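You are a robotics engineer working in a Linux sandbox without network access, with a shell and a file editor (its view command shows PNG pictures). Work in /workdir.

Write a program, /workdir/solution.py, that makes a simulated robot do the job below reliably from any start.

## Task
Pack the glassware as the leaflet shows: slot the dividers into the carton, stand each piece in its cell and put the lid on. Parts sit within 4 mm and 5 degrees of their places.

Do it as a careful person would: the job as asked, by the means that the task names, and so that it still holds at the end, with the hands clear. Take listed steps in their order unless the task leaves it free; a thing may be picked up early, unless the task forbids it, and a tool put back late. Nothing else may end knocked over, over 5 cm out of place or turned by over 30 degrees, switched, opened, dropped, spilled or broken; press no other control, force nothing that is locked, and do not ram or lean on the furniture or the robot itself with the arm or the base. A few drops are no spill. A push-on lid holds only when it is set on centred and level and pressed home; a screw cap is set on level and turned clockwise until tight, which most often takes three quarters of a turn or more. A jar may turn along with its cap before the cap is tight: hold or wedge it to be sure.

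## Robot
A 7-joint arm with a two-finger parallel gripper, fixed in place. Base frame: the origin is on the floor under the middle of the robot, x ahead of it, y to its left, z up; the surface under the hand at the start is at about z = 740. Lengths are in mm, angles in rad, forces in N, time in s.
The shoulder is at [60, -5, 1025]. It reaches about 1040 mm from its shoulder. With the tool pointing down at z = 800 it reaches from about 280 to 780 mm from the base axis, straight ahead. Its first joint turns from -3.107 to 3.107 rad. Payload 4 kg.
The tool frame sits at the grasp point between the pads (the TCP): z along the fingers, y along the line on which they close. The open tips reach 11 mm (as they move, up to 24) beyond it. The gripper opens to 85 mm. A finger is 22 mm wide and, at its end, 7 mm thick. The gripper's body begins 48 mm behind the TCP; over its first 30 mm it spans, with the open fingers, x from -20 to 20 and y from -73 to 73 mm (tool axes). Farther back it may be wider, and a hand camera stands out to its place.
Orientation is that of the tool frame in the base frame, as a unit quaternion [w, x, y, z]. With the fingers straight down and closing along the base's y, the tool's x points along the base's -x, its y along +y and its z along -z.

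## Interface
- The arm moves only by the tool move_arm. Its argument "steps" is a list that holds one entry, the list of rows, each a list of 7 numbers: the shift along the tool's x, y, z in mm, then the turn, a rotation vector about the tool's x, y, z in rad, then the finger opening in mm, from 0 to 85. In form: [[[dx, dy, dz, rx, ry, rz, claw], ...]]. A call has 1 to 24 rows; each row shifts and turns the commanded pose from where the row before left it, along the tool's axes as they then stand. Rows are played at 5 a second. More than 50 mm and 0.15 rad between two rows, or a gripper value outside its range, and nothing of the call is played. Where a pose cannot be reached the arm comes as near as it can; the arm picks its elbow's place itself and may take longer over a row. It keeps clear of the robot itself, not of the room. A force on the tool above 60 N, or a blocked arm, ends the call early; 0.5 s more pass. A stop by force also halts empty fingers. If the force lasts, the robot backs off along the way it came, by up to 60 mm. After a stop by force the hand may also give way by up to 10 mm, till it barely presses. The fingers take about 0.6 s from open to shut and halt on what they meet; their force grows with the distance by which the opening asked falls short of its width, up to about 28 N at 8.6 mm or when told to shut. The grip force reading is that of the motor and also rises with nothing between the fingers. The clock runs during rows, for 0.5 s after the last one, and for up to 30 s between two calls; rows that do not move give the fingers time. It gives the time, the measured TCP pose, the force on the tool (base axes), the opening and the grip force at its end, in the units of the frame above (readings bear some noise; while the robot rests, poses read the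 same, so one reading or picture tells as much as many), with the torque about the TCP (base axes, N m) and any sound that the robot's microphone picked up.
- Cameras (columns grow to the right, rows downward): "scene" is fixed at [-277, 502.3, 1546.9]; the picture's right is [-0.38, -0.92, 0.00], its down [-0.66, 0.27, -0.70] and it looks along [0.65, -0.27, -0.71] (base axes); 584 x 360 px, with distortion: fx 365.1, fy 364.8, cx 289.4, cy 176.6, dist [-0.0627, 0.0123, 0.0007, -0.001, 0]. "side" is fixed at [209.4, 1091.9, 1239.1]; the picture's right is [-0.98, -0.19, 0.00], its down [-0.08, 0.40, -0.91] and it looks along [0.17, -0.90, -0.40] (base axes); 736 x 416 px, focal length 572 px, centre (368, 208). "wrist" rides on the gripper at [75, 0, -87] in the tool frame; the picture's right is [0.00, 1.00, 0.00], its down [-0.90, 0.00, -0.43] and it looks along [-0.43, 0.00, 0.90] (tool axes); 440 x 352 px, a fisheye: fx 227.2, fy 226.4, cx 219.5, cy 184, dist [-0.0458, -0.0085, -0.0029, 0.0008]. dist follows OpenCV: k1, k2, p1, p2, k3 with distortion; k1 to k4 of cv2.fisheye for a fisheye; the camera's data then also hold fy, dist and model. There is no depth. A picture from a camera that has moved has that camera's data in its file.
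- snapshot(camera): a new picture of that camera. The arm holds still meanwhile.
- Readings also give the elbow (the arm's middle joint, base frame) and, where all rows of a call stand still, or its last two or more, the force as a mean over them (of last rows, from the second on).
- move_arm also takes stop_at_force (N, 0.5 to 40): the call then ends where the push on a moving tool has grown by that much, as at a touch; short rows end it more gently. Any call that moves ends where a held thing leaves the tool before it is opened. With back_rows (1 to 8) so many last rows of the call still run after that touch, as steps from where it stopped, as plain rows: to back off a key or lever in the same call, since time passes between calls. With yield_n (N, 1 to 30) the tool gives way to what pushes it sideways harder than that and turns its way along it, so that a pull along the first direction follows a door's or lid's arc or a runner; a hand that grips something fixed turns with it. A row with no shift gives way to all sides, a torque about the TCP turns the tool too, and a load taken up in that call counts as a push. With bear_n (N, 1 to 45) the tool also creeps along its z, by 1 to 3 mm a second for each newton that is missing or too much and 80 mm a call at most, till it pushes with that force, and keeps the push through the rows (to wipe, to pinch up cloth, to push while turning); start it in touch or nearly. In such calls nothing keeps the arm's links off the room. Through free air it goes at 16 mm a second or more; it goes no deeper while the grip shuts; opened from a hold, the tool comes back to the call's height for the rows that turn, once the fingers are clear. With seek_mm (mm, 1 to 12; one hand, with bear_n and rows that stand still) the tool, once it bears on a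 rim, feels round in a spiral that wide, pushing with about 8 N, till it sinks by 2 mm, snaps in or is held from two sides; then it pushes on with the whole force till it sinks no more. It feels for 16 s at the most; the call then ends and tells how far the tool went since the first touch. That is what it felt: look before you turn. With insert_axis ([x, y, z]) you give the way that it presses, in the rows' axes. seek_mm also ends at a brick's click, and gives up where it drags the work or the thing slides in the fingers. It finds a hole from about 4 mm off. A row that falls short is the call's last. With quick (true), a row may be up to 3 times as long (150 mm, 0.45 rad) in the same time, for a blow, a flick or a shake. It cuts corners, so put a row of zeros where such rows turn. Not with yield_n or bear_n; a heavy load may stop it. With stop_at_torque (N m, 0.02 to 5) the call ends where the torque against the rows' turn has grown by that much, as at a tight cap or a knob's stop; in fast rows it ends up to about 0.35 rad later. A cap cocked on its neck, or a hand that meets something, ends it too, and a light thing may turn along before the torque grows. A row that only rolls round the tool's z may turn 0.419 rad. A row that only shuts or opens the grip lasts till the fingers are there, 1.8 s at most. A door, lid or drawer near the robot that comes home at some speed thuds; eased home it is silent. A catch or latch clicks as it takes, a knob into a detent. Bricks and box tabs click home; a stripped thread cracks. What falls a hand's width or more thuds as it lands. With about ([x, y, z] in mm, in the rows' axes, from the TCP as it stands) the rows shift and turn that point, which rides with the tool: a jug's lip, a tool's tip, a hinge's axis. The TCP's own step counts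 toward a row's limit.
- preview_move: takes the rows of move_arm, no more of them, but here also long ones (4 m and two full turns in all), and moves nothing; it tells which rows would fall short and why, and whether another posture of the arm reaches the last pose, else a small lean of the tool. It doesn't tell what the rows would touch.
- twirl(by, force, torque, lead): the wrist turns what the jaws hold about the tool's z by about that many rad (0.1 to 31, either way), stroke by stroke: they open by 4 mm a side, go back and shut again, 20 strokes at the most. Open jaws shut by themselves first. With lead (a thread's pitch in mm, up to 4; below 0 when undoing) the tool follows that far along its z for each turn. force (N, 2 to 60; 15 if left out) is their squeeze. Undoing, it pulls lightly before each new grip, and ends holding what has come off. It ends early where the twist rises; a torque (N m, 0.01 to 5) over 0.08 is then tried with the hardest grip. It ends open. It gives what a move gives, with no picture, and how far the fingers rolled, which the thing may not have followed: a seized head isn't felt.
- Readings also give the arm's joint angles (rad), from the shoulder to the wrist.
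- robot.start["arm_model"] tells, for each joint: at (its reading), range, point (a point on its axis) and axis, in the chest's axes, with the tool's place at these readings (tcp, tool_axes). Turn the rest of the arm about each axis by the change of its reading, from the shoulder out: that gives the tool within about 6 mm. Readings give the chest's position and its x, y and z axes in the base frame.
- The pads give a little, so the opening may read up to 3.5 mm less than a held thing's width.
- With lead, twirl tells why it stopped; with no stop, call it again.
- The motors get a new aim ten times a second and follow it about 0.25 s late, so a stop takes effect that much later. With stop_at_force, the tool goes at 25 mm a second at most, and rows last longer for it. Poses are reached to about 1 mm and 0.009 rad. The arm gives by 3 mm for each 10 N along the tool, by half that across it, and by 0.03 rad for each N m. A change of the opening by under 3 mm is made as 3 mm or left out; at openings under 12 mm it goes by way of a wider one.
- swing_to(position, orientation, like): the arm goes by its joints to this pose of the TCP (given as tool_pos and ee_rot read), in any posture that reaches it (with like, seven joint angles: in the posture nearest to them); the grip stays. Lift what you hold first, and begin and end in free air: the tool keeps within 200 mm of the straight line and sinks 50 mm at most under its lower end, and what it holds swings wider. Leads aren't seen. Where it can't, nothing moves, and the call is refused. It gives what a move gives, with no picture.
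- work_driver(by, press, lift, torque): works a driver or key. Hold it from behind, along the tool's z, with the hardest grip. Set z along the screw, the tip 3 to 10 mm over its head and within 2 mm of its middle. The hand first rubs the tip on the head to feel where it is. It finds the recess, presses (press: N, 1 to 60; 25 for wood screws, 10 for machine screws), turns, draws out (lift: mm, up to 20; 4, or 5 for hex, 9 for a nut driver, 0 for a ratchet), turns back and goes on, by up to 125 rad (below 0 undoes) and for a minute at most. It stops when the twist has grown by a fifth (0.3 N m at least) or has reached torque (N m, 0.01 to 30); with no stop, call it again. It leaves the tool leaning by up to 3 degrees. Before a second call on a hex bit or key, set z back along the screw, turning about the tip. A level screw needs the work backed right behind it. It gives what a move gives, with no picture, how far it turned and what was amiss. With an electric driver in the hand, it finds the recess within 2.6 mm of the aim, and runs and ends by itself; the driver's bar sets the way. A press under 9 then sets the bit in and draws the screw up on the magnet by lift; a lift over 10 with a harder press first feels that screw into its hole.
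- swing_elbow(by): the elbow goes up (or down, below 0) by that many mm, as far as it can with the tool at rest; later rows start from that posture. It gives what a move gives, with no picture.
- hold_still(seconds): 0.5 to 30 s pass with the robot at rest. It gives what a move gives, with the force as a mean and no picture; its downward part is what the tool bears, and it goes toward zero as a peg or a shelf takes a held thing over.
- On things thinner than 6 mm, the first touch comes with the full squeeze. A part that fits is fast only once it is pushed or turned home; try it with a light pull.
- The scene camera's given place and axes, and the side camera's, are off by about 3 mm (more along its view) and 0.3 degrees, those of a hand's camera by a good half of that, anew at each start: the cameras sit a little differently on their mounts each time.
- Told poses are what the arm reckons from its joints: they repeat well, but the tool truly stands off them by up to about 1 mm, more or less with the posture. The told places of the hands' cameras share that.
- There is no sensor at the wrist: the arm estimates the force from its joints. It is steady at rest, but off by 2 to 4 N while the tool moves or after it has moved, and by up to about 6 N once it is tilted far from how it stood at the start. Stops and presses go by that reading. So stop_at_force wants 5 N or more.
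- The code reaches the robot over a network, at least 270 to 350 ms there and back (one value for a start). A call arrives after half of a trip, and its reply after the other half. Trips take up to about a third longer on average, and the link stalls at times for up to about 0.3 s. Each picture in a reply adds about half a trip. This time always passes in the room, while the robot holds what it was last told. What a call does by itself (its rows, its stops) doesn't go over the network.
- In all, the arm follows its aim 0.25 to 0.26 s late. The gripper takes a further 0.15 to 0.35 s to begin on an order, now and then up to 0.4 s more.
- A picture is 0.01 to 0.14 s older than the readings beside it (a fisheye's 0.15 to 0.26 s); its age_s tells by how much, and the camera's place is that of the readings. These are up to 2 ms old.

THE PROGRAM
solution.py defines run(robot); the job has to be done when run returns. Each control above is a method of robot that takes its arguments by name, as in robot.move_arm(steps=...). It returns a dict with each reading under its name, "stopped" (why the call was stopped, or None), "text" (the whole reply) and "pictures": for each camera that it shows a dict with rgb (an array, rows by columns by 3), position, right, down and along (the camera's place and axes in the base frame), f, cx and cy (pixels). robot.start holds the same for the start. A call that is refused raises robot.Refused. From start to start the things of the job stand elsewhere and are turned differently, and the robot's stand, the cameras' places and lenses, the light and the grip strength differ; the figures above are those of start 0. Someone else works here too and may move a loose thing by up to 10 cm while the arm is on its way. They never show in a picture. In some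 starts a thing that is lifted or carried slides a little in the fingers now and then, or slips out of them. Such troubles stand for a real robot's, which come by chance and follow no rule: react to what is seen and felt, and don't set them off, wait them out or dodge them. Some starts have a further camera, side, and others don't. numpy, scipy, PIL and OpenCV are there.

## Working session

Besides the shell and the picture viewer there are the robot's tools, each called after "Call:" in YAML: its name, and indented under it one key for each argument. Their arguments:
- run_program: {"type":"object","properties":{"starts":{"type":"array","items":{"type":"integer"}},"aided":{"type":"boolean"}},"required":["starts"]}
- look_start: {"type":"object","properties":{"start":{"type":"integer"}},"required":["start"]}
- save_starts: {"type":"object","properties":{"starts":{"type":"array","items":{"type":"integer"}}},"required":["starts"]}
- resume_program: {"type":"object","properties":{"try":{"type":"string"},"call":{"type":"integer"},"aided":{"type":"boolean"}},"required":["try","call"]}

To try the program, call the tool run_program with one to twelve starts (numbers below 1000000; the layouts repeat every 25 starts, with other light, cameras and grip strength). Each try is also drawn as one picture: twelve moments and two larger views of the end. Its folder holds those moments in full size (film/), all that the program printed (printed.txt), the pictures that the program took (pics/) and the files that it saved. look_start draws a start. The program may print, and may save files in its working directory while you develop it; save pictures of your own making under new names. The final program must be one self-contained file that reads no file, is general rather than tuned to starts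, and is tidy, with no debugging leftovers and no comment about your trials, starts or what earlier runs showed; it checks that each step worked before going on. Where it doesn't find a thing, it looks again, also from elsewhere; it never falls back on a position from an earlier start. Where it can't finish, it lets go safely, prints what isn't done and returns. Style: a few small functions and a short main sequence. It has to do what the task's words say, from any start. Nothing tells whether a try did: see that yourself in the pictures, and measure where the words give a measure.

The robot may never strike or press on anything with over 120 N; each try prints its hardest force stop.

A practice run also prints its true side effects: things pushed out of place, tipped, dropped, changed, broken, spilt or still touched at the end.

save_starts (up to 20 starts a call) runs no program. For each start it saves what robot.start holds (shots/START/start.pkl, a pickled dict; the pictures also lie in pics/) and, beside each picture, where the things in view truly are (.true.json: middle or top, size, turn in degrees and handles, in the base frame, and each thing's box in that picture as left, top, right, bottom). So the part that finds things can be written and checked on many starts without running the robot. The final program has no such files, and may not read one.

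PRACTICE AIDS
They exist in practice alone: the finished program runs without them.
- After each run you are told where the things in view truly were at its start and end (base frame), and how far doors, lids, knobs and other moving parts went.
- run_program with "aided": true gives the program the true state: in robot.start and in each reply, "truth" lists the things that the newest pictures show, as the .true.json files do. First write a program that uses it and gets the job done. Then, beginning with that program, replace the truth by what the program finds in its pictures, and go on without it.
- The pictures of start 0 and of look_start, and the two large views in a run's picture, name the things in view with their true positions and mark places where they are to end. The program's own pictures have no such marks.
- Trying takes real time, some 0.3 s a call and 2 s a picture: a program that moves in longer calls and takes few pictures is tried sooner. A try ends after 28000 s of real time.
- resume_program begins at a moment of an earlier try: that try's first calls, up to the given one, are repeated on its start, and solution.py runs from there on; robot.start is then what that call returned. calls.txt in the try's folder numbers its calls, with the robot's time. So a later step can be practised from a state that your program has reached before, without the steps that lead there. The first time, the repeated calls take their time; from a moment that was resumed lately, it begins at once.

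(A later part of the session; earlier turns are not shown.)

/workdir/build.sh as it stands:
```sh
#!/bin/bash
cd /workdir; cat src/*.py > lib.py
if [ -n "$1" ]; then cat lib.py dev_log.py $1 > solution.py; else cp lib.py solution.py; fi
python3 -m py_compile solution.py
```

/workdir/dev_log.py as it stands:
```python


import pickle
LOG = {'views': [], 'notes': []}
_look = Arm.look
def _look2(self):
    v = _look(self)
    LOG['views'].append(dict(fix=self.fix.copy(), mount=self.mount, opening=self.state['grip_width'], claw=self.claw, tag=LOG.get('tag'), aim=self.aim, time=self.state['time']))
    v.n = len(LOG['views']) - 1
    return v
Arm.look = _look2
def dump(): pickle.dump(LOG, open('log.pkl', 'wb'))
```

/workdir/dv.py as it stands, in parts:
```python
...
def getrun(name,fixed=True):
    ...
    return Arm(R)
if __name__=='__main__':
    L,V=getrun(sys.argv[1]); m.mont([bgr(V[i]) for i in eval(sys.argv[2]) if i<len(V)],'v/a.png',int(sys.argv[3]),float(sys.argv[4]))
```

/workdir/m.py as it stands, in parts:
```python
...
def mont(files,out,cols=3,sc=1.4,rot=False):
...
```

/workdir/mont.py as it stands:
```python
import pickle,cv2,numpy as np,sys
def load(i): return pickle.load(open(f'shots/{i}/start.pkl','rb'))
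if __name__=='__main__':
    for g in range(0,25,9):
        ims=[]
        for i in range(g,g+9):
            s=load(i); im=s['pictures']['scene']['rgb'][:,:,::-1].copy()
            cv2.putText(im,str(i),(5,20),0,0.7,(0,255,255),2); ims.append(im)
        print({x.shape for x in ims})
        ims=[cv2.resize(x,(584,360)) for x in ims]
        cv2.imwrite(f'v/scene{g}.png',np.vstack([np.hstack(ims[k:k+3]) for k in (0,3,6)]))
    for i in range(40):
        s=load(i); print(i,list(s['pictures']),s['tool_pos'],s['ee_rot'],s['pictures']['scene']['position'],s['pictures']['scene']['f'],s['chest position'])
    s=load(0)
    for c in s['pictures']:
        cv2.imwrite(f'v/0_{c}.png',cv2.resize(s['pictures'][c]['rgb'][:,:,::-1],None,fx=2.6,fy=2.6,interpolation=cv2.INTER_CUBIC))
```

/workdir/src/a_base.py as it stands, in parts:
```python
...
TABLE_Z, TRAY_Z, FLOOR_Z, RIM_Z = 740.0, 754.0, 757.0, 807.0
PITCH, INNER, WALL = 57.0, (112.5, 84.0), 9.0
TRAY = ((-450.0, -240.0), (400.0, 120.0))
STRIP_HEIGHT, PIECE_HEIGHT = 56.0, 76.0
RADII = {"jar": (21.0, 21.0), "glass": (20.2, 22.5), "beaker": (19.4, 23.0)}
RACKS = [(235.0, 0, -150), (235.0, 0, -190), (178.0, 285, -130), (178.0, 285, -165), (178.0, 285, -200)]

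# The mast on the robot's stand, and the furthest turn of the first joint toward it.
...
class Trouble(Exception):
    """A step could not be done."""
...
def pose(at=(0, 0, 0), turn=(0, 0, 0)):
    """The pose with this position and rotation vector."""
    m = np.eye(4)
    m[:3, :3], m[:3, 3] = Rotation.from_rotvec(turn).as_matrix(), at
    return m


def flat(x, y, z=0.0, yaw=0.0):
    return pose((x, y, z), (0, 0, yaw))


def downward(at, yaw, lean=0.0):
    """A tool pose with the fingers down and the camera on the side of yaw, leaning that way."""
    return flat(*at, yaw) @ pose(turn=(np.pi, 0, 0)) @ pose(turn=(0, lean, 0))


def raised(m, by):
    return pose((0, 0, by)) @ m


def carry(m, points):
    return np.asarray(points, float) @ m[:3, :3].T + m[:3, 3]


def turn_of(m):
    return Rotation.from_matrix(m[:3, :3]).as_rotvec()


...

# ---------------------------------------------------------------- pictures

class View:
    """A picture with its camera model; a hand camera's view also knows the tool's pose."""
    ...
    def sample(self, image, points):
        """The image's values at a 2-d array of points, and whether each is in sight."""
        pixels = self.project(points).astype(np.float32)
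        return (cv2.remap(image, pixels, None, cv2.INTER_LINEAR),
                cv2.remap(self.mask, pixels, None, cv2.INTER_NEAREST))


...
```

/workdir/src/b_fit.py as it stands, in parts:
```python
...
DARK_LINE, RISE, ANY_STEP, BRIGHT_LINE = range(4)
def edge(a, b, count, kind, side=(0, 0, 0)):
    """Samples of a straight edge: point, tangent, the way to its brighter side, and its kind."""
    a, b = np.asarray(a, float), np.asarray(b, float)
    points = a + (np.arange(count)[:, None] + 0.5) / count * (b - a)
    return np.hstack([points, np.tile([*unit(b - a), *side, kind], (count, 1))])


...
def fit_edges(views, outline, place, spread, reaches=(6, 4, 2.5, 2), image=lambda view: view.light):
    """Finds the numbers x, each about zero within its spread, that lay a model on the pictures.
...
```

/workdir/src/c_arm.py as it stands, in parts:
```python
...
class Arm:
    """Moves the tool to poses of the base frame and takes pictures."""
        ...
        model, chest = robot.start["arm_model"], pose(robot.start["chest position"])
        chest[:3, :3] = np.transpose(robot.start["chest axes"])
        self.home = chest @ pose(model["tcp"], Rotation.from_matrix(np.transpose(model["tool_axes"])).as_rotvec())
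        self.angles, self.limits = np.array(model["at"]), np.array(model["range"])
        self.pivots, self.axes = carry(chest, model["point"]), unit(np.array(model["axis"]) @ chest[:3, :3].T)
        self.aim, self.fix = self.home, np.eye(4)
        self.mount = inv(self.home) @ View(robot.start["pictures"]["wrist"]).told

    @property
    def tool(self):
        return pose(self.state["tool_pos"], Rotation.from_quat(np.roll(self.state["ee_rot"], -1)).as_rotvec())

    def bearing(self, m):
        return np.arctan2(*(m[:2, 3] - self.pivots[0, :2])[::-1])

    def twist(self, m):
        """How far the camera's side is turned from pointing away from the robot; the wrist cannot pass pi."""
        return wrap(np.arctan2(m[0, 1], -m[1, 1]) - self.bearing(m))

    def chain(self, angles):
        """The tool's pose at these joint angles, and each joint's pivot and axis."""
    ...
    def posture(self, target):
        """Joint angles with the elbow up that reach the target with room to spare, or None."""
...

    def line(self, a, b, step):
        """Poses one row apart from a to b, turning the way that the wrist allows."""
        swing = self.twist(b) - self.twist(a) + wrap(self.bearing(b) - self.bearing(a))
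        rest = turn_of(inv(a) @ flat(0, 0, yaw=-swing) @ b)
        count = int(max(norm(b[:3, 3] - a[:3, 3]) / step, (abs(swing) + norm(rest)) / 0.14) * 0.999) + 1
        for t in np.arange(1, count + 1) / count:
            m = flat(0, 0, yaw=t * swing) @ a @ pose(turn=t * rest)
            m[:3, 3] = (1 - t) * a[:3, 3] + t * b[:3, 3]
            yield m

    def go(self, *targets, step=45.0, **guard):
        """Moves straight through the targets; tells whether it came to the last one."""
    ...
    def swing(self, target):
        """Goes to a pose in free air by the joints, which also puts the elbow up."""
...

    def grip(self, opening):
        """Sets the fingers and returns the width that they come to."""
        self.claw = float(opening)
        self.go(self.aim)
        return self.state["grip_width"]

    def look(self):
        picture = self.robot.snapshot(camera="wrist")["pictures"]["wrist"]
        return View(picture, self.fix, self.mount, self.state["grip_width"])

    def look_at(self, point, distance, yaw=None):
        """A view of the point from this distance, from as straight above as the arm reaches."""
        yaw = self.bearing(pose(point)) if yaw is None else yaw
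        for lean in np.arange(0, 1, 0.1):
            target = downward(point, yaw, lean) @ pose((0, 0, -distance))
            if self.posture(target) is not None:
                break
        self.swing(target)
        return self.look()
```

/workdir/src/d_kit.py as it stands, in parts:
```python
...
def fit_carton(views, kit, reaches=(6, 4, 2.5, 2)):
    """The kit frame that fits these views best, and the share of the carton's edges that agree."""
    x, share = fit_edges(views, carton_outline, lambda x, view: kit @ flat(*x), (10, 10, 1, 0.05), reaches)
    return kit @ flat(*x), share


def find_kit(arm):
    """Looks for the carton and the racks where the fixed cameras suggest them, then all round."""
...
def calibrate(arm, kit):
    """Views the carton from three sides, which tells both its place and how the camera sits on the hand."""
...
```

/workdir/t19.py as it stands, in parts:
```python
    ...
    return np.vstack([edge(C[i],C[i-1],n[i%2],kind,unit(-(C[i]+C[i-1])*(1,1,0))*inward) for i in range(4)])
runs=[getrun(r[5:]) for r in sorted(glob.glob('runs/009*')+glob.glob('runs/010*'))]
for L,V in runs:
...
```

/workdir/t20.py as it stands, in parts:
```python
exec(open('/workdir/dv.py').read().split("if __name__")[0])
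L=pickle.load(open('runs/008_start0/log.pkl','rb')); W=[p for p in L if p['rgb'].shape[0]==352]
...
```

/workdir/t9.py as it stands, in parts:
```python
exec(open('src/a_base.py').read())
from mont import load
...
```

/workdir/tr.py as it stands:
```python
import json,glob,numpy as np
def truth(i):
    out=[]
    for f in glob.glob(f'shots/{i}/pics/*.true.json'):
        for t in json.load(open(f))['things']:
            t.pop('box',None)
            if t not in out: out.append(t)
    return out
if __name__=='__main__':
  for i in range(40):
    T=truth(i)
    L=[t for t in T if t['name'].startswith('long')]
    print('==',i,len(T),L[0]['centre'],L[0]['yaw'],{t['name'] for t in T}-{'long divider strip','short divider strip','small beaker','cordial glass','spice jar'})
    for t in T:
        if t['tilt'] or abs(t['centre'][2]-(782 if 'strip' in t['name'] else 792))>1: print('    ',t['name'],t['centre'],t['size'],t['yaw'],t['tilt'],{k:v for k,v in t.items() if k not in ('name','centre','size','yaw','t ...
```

View /workdir/v/a.png

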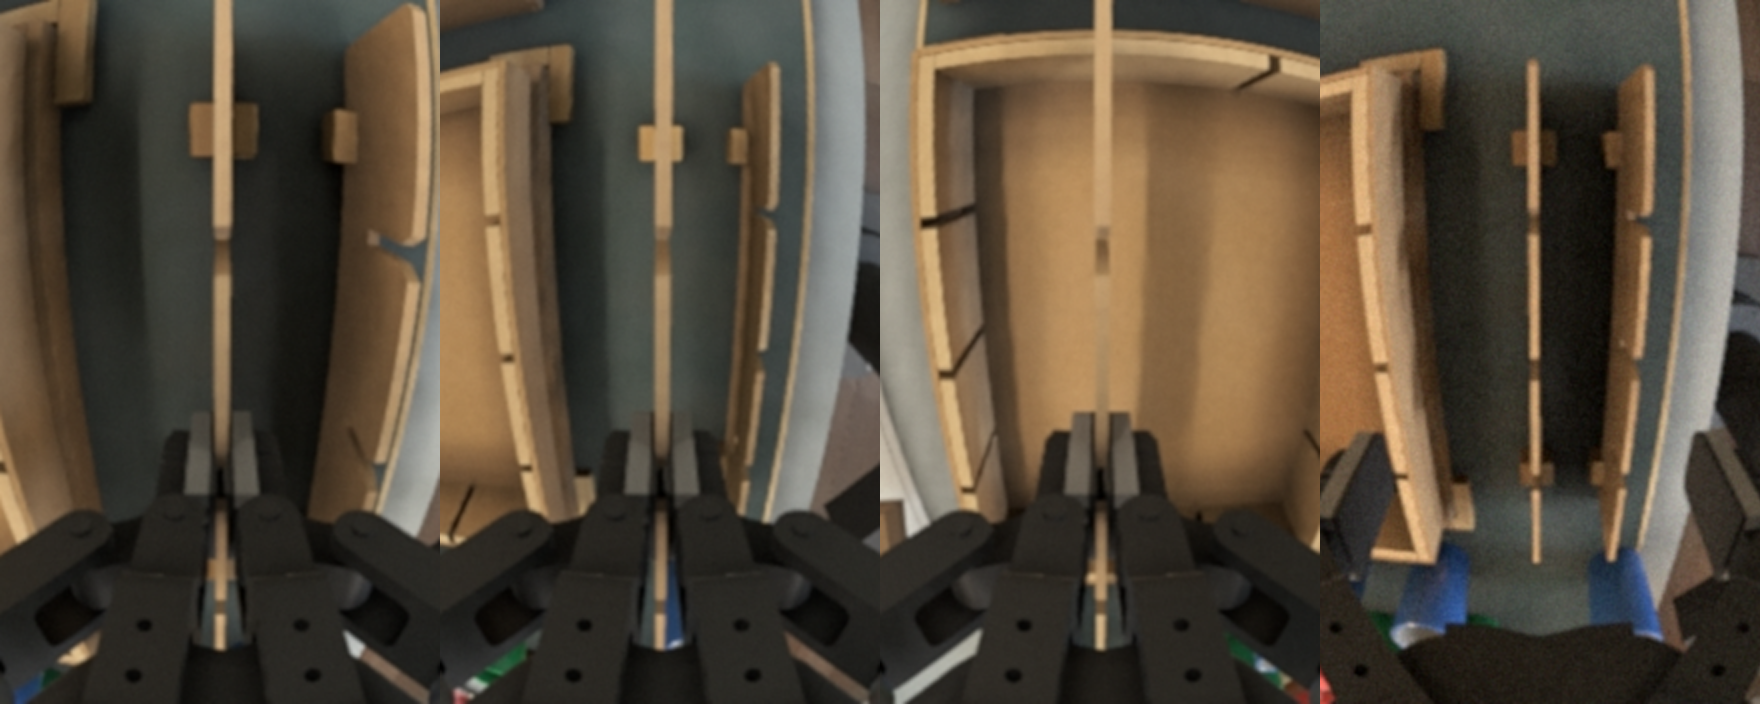

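```bash
cd /workdir && cat > t21.py <<'E'
exec(open('/workdir/dv.py').read().split("if __name__")[0])
def strip_outline(length,ends=(1,-1)):
    h=length/2
    return np.vstack([edge((-h+6,1.5*s,0),(h-6,1.5*s,0),24,RISE,(0,-s,0)) for s in (1,-1)]+[edge((s*h,-.3,-3),(s*h,.3,-3),2,RISE,(-s,0,0)) for s in ends])
for r in sorted(glob.glob('runs/009*')+glob.glob('runs/010*')):
    L,V=getrun(r[5:]); R=[v for v in V if v.tag=='rack']; o=[]
    for v,k in zip(R,(0,0,3,3)):
        G=L['kit']@flat(*RACKS[k][1:],810); oo=[]
        for e in ((1,),(-1,)):
            x,sh=fit_edges([v],lambda c:strip_outline(RACKS[k][0],e),lambda x,v:G@flat(*x),(4,4,.1,.03)); oo.append(x[0])
        o.append(f'{oo[0]:5.1f} {oo[1]:5.1f} v{x[1]:5.1f} a{x[3]*1000:3.0f} {sh:.2f}')
    print(L['start'],' | '.join(o))
E
python3 t21.py
```

```text
1  -0.9   0.3 v  0.1 a  2 0.60 |  -0.7  -1.0 v  0.3 a -2 1.00 |  -0.5  -0.1 v -0.2 a  1 1.00 |  -0.3  -0.4 v  0.2 a -1 1.00
13  -1.2   0.3 v -0.0 a  0 0.96 |   0.0   0.3 v  0.0 a -2 1.00 |  -0.6   0.1 v  0.4 a  2 1.00
24  -0.5   0.6 v  0.1 a  1 0.80 |  -0.0  -0.9 v  0.5 a -1 1.00 |  -0.8   0.2 v  0.7 a  1 1.00 |   0.5   0.6 v  0.9 a -0 1.00
12  -0.4   0.6 v -0.2 a -1 0.84 |  -0.2  -0.4 v -0.1 a -1 1.00 |  -0.2   0.5 v -0.3 a  0 1.00 |  -0.1   0.2 v -0.2 a -0 1.00
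17   0.8   1.2 v  0.3 a  1 0.70 |   0.0  -0.2 v  0.3 a  0 1.00 |   0.8   1.0 v  0.8 a  2 1.00 |   0.6   0.3 v  1.0 a  0 0.98
18  -0.9  -0.0 v  0.1 a  0 0.94 |  -0.6  -0.1 v -0.1 a -1 1.00 |  -1.2  -0.8 v  0.0 a -0 1.00 |  -0.6   0.1 v -0.3 a -1 1.00
20   0.0   0.4 v  0.1 a -0 0.70 |  -0.2   0.4 v  0.0 a -2 1.00 |  -0.1   0.4 v  0.3 a  1 1.00 |   0.1   0.7 v  0.2 a -4 0.74
22   0.4   0.6 v  0.0 a  0 1.00 |  -0.2   0.1 v -0.1 a -1 1.00 |  -0.2   0.2 v  0.8 a  0 1.00 |  -0.1   0.5 v  0.8 a -2 1.00
23  -0.6   0.4 v  0.5 a  1 0.64 |   0.2  -0.7 v  0.0 a -1 1.00 |  -0.7   0.2 v  0.4 a  0 1.00 |   0.2  -0.0 v  0.1 a -2 1.00
```

```bash
cd /workdir && cat > t22.py <<'E'
exec(open('/workdir/dv.py').read().split("if __name__")[0])
ims=[]
for i in range(25):
    s=load(i); t=[t for t in truth(i) if t['name'].startswith('long')][0]; K=flat(*t['centre'][:2],0,np.radians(t['yaw']))@flat(0,190)
    v=View(s['pictures']['scene'])
    x,y=np.meshgrid(np.arange(-680,300,2.8),np.arange(420,-260,-2.8)); G=carry(K,np.dstack([x,y,0*x+745]))
    im=v.sample(v.rgb,G)[0][:,:,::-1].astype(np.uint8).copy()
    for u in range(-600,300,100):
        for w in range(-200,420,100): cv2.circle(im,(int((u+680)/2.8),int((420-w)/2.8)),1 if (u,w)!=(-200,100) else 3,(255,255,0),-1)
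    cv2.putText(im,str(i),(3,16),0,0.55,(0,255,255),1); ims.append(im)
m.mont(ims,'v/a.png',5,1.05)
E
python3 t22.py
```

```text
(no output)
```

View /workdir/v/a.png

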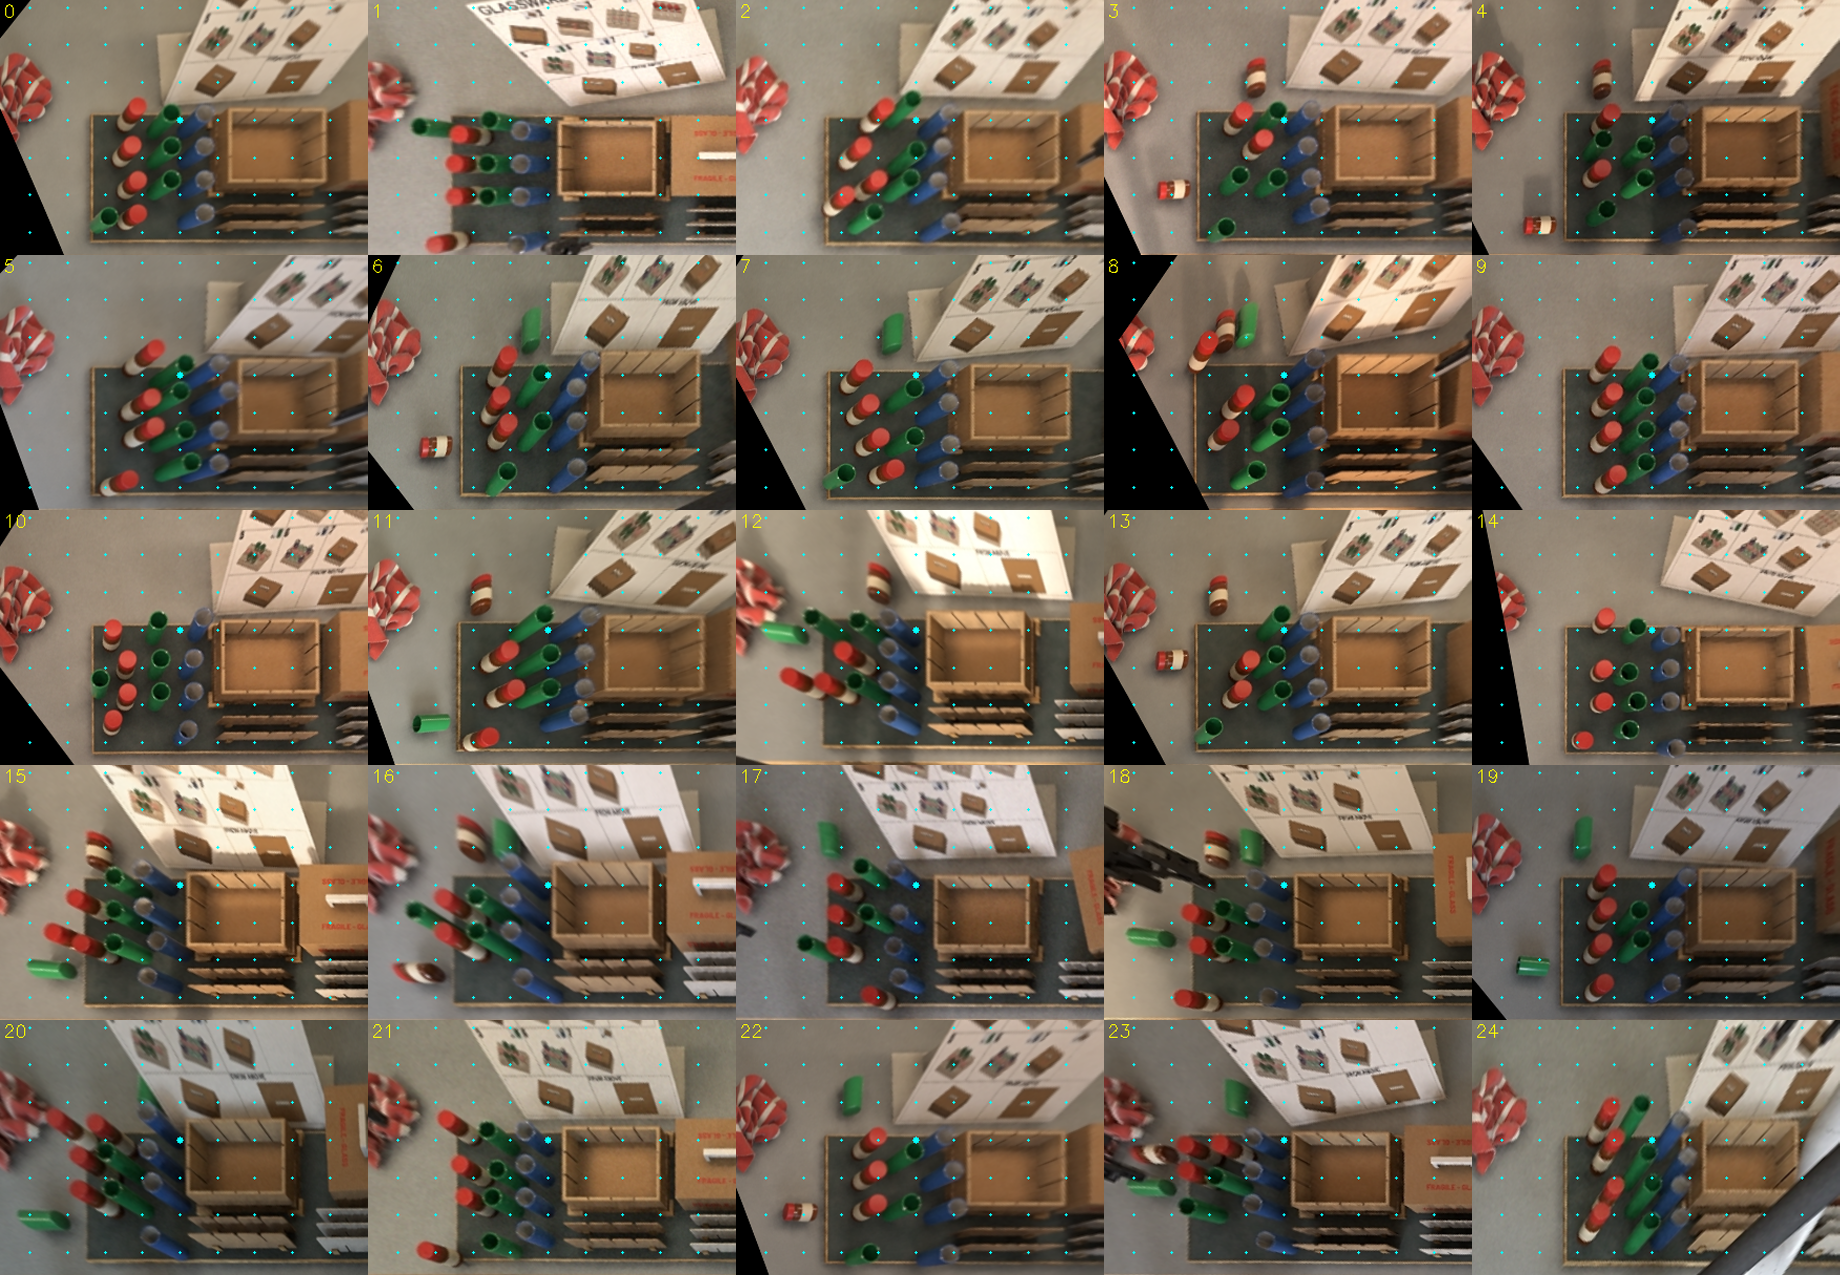

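```bash
cd /workdir && python3 - <<'E'
s=open('src/a_base.py').read()
s=s.replace("TRAY = ((-450.0, -240.0), (400.0, 120.0))","TRAY = ((-440.0, -225.0), (400.0, 120.0))")
s=s.replace('''RACKS = [(235.0, 0, -150), (235.0, 0, -190), (178.0, 285, -130), (178.0, 285, -165), (178.0, 285, -200)]
''','''RACKS = [(235.0, 0, -150), (235.0, 0, -190), (178.0, 285, -200), (178.0, 285, -165), (178.0, 285, -130)]
DIVIDER_TOP = FLOOR_Z + STRIP_HEIGHT
LID_HALF, LID_HEIGHT, HANDLE_HALF, HANDLE_HEIGHT = (126.0, 97.5), 66.0, (50.0, 8.0), 25.0

# The leaflet: the place and heading of each divider, and the cells of each kind of piece.
SLOTS = [(0, 28.5, 0), (0, -28.5, 0), (0, 0, np.pi / 2), (-57, 0, np.pi / 2), (57, 0, np.pi / 2)]
CELLS = ([("jar", x, 0) for x in (85.5, 28.5, -28.5, -85.5)]
         + [("glass", x, y) for x in (28.5, -28.5) for y in (57, -57)]
         + [("beaker", x, y) for x in (85.5, -85.5) for y in (57, -57)])
''')
open('src/a_base.py','w').write(s)
s=open('src/c_arm.py').read()
s=s.replace('''    def grip(self, opening):''','''    def lower(self, target, force=8):
        """Goes slowly to the target, stopping at a touch; tells how far short of it the tool is."""
        self.go(target, step=4, stop_at_force=force)
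        return norm(self.tool[:3, 3] - target[:3, 3])

    def rise(self, height):
        self.go(raised(self.aim, max(height - self.aim[2, 3], 0)))

    def grip(self, opening):''')
s=s.replace('''    def bearing(self, m):''','''    @property
    def width(self):
        return self.state["grip_width"]

    def bearing(self, m):''').replace('return self.state["grip_width"]\n\n    def look','return self.width\n\n    def look').replace('self.mount, self.state["grip_width"])','self.mount, self.width)')
s=s.replace('''    def line(self, a, b, step):''','''    def reaches(self, *targets):
        return all(self.posture(target) is not None for target in targets)

    def line(self, a, b, step):''').replace("if self.posture(target) is not None:\n                break","if self.reaches(target):\n                break")
open('src/c_arm.py','w').write(s)
E
cat > src/e_dividers.py <<'E'


# ---------------------------------------------------------------- the dividers

# The tool's pose in a strip's frame, whose origin is the middle of the top edge. The lean shows the far end.
STRIP_GRIP = downward((0, 0, -10), 0, 0.35) @ pose((0, 0, -12))


def strip_outline(length):
    half = length / 2
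    return np.vstack([edge((6 - half, 1.5 * s, 0), (half - 6, 1.5 * s, 0), 24, RISE, (0, -s, 0)) for s in (1, -1)]
                     + [edge((s * half, -0.3, -3), (s * half, 0.3, -3), 2, RISE, (-s, 0, 0)) for s in (1, -1)])


def fit_strip(view, length, guess, spread, reaches=(6, 4, 2.5, 2)):
    x, share = fit_edges([view], lambda camera: strip_outline(length), lambda x, view: guess @ flat(*x), spread, reaches)
    return guess @ flat(*x), share


def take_strip(arm, kit, length, x, y):
    """Lifts a strip out of its rack and returns its pose in the tool's frame."""
    strip = kit @ flat(x, y, TRAY_Z + STRIP_HEIGHT)
    arm.swing(strip @ flat(-40, 0, 85) @ STRIP_GRIP)
    strip, share = fit_strip(arm.look(), length, strip, (4, 4, 0.1, 0.03), (10, 6, 4, 2.5, 2))
    if share < 0.6:
        raise Trouble("a divider is not in its rack")
    arm.claw = 14.0
    arm.go(raised(strip @ STRIP_GRIP, 32), step=15)
    if arm.lower(strip @ STRIP_GRIP) > 3:
        raise Trouble("the way to a divider is blocked")
    held = inv(arm.tool) @ strip
    arm.grip(0)
    note('closed', arm, fit_strip(arm.look(), length, strip, (4, 4, 0.1, 0.03))[1])
    arm.go(raised(arm.aim, 73), step=15)
    view = arm.look()
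    strip, share = fit_strip(view, length, view.tool @ held, (0.1, 2, 0.1, 0.02))
    note('lifted', arm, share, inv(held) @ inv(view.tool) @ strip)
    return inv(view.tool) @ strip


def slot_strip(arm, kit, held, x, y, yaw):
    """Lowers the held strip into its grooves."""
    def tool(height, aside=0.0):
        return kit @ flat(x, y, height + STRIP_HEIGHT, yaw) @ flat(0, aside) @ inv(held)

    front = kit @ flat(0, -150, TRAY_Z + STRIP_HEIGHT + 73) @ inv(held)
    arm.go(front, tool(TRAY_Z + 73), tool(DIVIDER_TOP + 4), step=25)
    old = kit
    kit, share = fit_carton([arm.look()], kit)
    note('carton', arm, share, inv(old) @ kit)
    arm.go(tool(RIM_Z + 2), step=4)
    note('above', arm, inv(tool(RIM_Z + 2)) @ arm.tool)
    arm.go(*[tool(RIM_Z - 1.5, aside) for aside in (0, 1.2, -1.2, 0)], step=0.6)
    note('wiggled', arm, inv(tool(RIM_Z - 1.5)) @ arm.tool)
    short = arm.lower(tool(RIM_Z - 8), 6)
    arm.look()
    note('entered', arm, short)
    if short > 3:
        raise Trouble("a divider does not enter")
    short = arm.lower(tool(FLOOR_Z - 1), 12)
    note('home', arm, short)
    arm.grip(16)
    arm.rise(900)
    arm.grip(85)
    arm.look()


def fit_divider(arm, kit, rack, slot):
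    slot_strip(arm, kit, take_strip(arm, kit, *rack), *slot)
E
cat >> dev_log.py <<'E'
def note(tag, arm, *a):
    o = []
    for x in a:
        if isinstance(x, np.ndarray) and x.shape == (4, 4): o.append('[%.1f %.1f %.1f | %.0f %.0f %.0f]' % (*x[:3, 3], *(1000 * turn_of(x))))
        elif isinstance(x, (float, np.floating)): o.append('%.2f' % x)
        elif isinstance(x, np.ndarray): o.append(str(x.round(1).tolist()))
        else: o.append(str(x))
    s = arm.state
    extra = [l for l in s['text'].split('\n') if not l.startswith(('time', 'tool_pos', 'ee_rot', 'wrist_f', 'moment', 'grip_', 'joint', 'elbow', 'chest'))]
    with open('notes.txt', 'a') as f: print('%.0f v%d' % (s['time'], len(LOG['views']) - 1), tag, *o, 'F', s['wrist_force'], 'w', s['grip_width'], *extra, file=f)
E
cat > x_strips.py <<'E'
def run(robot):
    arm = Arm(robot)
    try:
        LOG['kit'] = kit = calibrate(arm, find_kit(arm))
        for k, (rack, slot) in enumerate(zip(RACKS, SLOTS)):
            LOG['tag'] = f'strip{k}'
            fit_divider(arm, kit, rack, slot)
    except Trouble as e:
        print(e)
    finally:
        dump()
E
./build.sh x_strips.py
```

```text
(no output)
```

Call:
run_program:
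  starts: [13,7,102]

```text
start 13: the program ran to its end; ended at 179 s after 94 calls; force stops 0; side effects: cells lid is still touched; picture: runs/011_start13/film.png
truly, at the start (base frame, mm): long divider strip middle [530.0, 7.0, 782.0], turned -45.0 degrees; long divider strip middle [559.0, 35.0, 782.0], turned -45.0 degrees; short divider strip middle [725.0, -202.0, 782.0], turned -45.0 degrees; short divider strip middle [750.0, -177.0, 782.0], turned -45.0 degrees; short divider strip middle [774.0, -152.0, 782.0], turned -45.0 degrees; small beaker middle [420.0, 134.0, 792.0], turned -133.0 degrees; small beaker middle [473.0, 200.0, 792.0], turned -153.0 degrees; small beaker middle [516.0, 269.0, 792.0], turned -45.0 degrees; small beaker middle [573.0, 325.0, 792.0], turned -45.0 degrees; cordial glass middle [231.0, 311.0, 792.0], turned -167.0 degrees; cordial glass middle [411.0, 255.0, 792.0], turned 59.0 degrees; cordial glass middle [460.0, 325.0, 792.0], turned -45.0 degrees; cordial glass middle [539.0, 385.0, 792.0], turned -150.0 degrees; spice jar middle [314.0, 508.0, 762.0], turned -133.0 degrees; spice jar middle [346.0, 325.0, 792.0], turned -45.0 degrees; spice jar middle [411.0, 361.0, 792.0], turned 140.0 degrees
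truly, at the end (base frame, mm): long divider strip middle [647.0, 121.0, 786.0], turned -45.0 degrees; long divider strip middle [687.0, 161.0, 786.0], turned -45.0 degrees; short divider strip middle [667.0, 142.0, 786.0], turned 45.0 degrees; short divider strip middle [627.0, 182.0, 786.0], turned 45.0 degrees; short divider strip middle [774.0, -152.0, 782.0], turned -45.0 degrees; small beaker middle [420.0, 134.0, 792.0], turned -133.0 degrees; small beaker middle [473.0, 200.0, 792.0], turned -153.0 degrees; small beaker middle [516.0, 269.0, 792.0], turned -45.0 degrees; small beaker middle [573.0, 325.0, 792.0], turned -45.0 degrees; cordial glass middle [231.0, 311.0, 792.0], turned -167.0 degrees; cordial glass middle [411.0, 255.0, 792.0], turned 59.0 degrees; cordial glass middle [460.0, 325.0, 792.0], turned -45.0 degrees; cordial glass middle [539.0, 385.0, 792.0], turned -150.0 degrees; spice jar middle [314.0, 508.0, 762.0], turned -133.0 degrees; spice jar middle [347.0, 325.0, 792.0], turned -45.0 degrees; spice jar middle [411.0, 361.0, 792.0], turned 140.0 degrees
the way to a divider is blocked

start 7: the program ran to its end; ended at 202 s after 110 calls; force stops 0; side effects: none; picture: runs/011_start7/film.png
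truly, at the start (base frame, mm): long divider strip middle [330.0, -220.0, 782.0], turned -90.0 degrees; long divider strip middle [370.0, -220.0, 782.0], turned -90.0 degrees; short divider strip middle [320.0, -505.0, 782.0], turned -90.0 degrees; short divider strip middle [355.0, -505.0, 782.0], turned -90.0 degrees; short divider strip middle [390.0, -505.0, 782.0], turned -90.0 degrees; small beaker middle [345.0, -25.0, 792.0], turned -90.0 degrees; small beaker middle [407.0, -28.0, 792.0], turned 169.0 degrees; small beaker middle [505.0, -25.0, 792.0], turned -90.0 degrees; small beaker middle [585.0, -25.0, 792.0], turned -90.0 degrees; cordial glass middle [339.0, 217.0, 792.0], turned 9.0 degrees; cordial glass middle [425.0, 55.0, 792.0], turned -90.0 degrees; cordial glass middle [539.0, 57.0, 792.0], turned 69.0 degrees; cordial glass middle [719.0, 58.0, 762.0], turned 89.0 degrees; spice jar middle [351.0, 100.0, 792.0], turned 96.0 degrees; spice jar middle [425.0, 135.0, 792.0], turned -90.0 degrees; spice jar middle [505.0, 159.0, 792.0], turned 102.0 degrees
truly, at the end (base frame, mm): long divider strip middle [493.0, -220.0, 786.0], turned -90.0 degrees; long divider strip middle [550.0, -220.0, 786.0], turned -90.0 degrees; short divider strip middle [522.0, -220.0, 786.0], turned 0.0 degrees; short divider strip middle [522.0, -163.0, 786.0], turned 0.0 degrees; short divider strip middle [522.0, -277.0, 786.0], turned 0.0 degrees; small beaker middle [345.0, -25.0, 792.0], turned -90.0 degrees; small beaker middle [407.0, -28.0, 792.0], turned 169.0 degrees; small beaker middle [505.0, -25.0, 792.0], turned -90.0 degrees; small beaker middle [585.0, -25.0, 792.0], turned -90.0 degrees; cordial glass middle [339.0, 217.0, 792.0], turned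 9.0 degrees; cordial glass middle [425.0, 55.0, 792.0], turned -90.0 degrees; cordial glass middle [539.0, 57.0, 792.0], turned 69.0 degrees; cordial glass middle [719.0, 58.0, 762.0], turned 89.0 degrees; spice jar middle [351.0, 100.0, 792.0], turned 96.0 degrees; spice jar middle [425.0, 135.0, 792.0], turned -90.0 degrees; spice jar middle [505.0, 159.0, 792.0], turned 102.0 degrees

start 102: the program ran to its end; ended at 63 s after 26 calls; force stops 0; side effects: cells long1 is still touched; picture: runs/011_start102/film.png
truly, at the start (base frame, mm): long divider strip middle [495.0, 184.0, 782.0], turned -45.0 degrees; long divider strip middle [523.0, 212.0, 782.0], turned -45.0 degrees; short divider strip middle [689.0, -25.0, 782.0], turned -45.0 degrees; short divider strip middle [714.0, 0.0, 782.0], turned -45.0 degrees; short divider strip middle [739.0, 25.0, 782.0], turned -45.0 degrees; small beaker middle [362.0, 298.0, 792.0], turned 80.0 degrees; small beaker middle [412.0, 393.0, 792.0], turned 121.0 degrees; small beaker middle [481.0, 445.0, 792.0], turned -45.0 degrees; small beaker middle [552.0, 495.0, 792.0], turned -99.0 degrees; cordial glass middle [243.0, 450.0, 792.0], turned 137.0 degrees; cordial glass middle [368.0, 445.0, 792.0], turned -45.0 degrees; cordial glass middle [429.0, 485.0, 792.0], turned -152.0 degrees; cordial glass middle [512.0, 583.0, 792.0], turned 48.0 degrees; spice jar middle [226.0, 530.0, 792.0], turned -104.0 degrees; spice jar middle [311.0, 502.0, 792.0], turned -45.0 degrees; spice jar middle [342.0, 588.0, 792.0], turned -5.0 degrees
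truly, at the end (base frame, mm): long divider strip middle [495.0, 184.0, 782.0], turned -45.0 degrees; long divider strip middle [650.0, 340.0, 834.0], turned -45.0 degrees; short divider strip middle [689.0, -25.0, 782.0], turned -45.0 degrees; short divider strip middle [714.0, 0.0, 782.0], turned -45.0 degrees; short divider strip middle [739.0, 25.0, 782.0], turned -45.0 degrees; small beaker middle [362.0, 298.0, 792.0], turned 80.0 degrees; small beaker middle [412.0, 393.0, 792.0], turned 121.0 degrees; small beaker middle [481.0, 445.0, 792.0], turned -45.0 degrees; small beaker middle [552.0, 495.0, 792.0], turned -99.0 degrees; cordial glass middle [243.0, 450.0, 792.0], turned 137.0 degrees; cordial glass middle [368.0, 445.0, 792.0], turned -45.0 degrees; cordial glass middle [429.0, 485.0, 792.0], turned -152.0 degrees; cordial glass middle [512.0, 583.0, 792.0], turned 48.0 degrees; spice jar middle [226.0, 530.0, 792.0], turned -104.0 degrees; spice jar middle [311.0, 502.0, 792.0], turned -45.0 degrees; spice jar middle [342.0, 588.0, 792.0], turned -5.0 degrees
a divider does not enter
```

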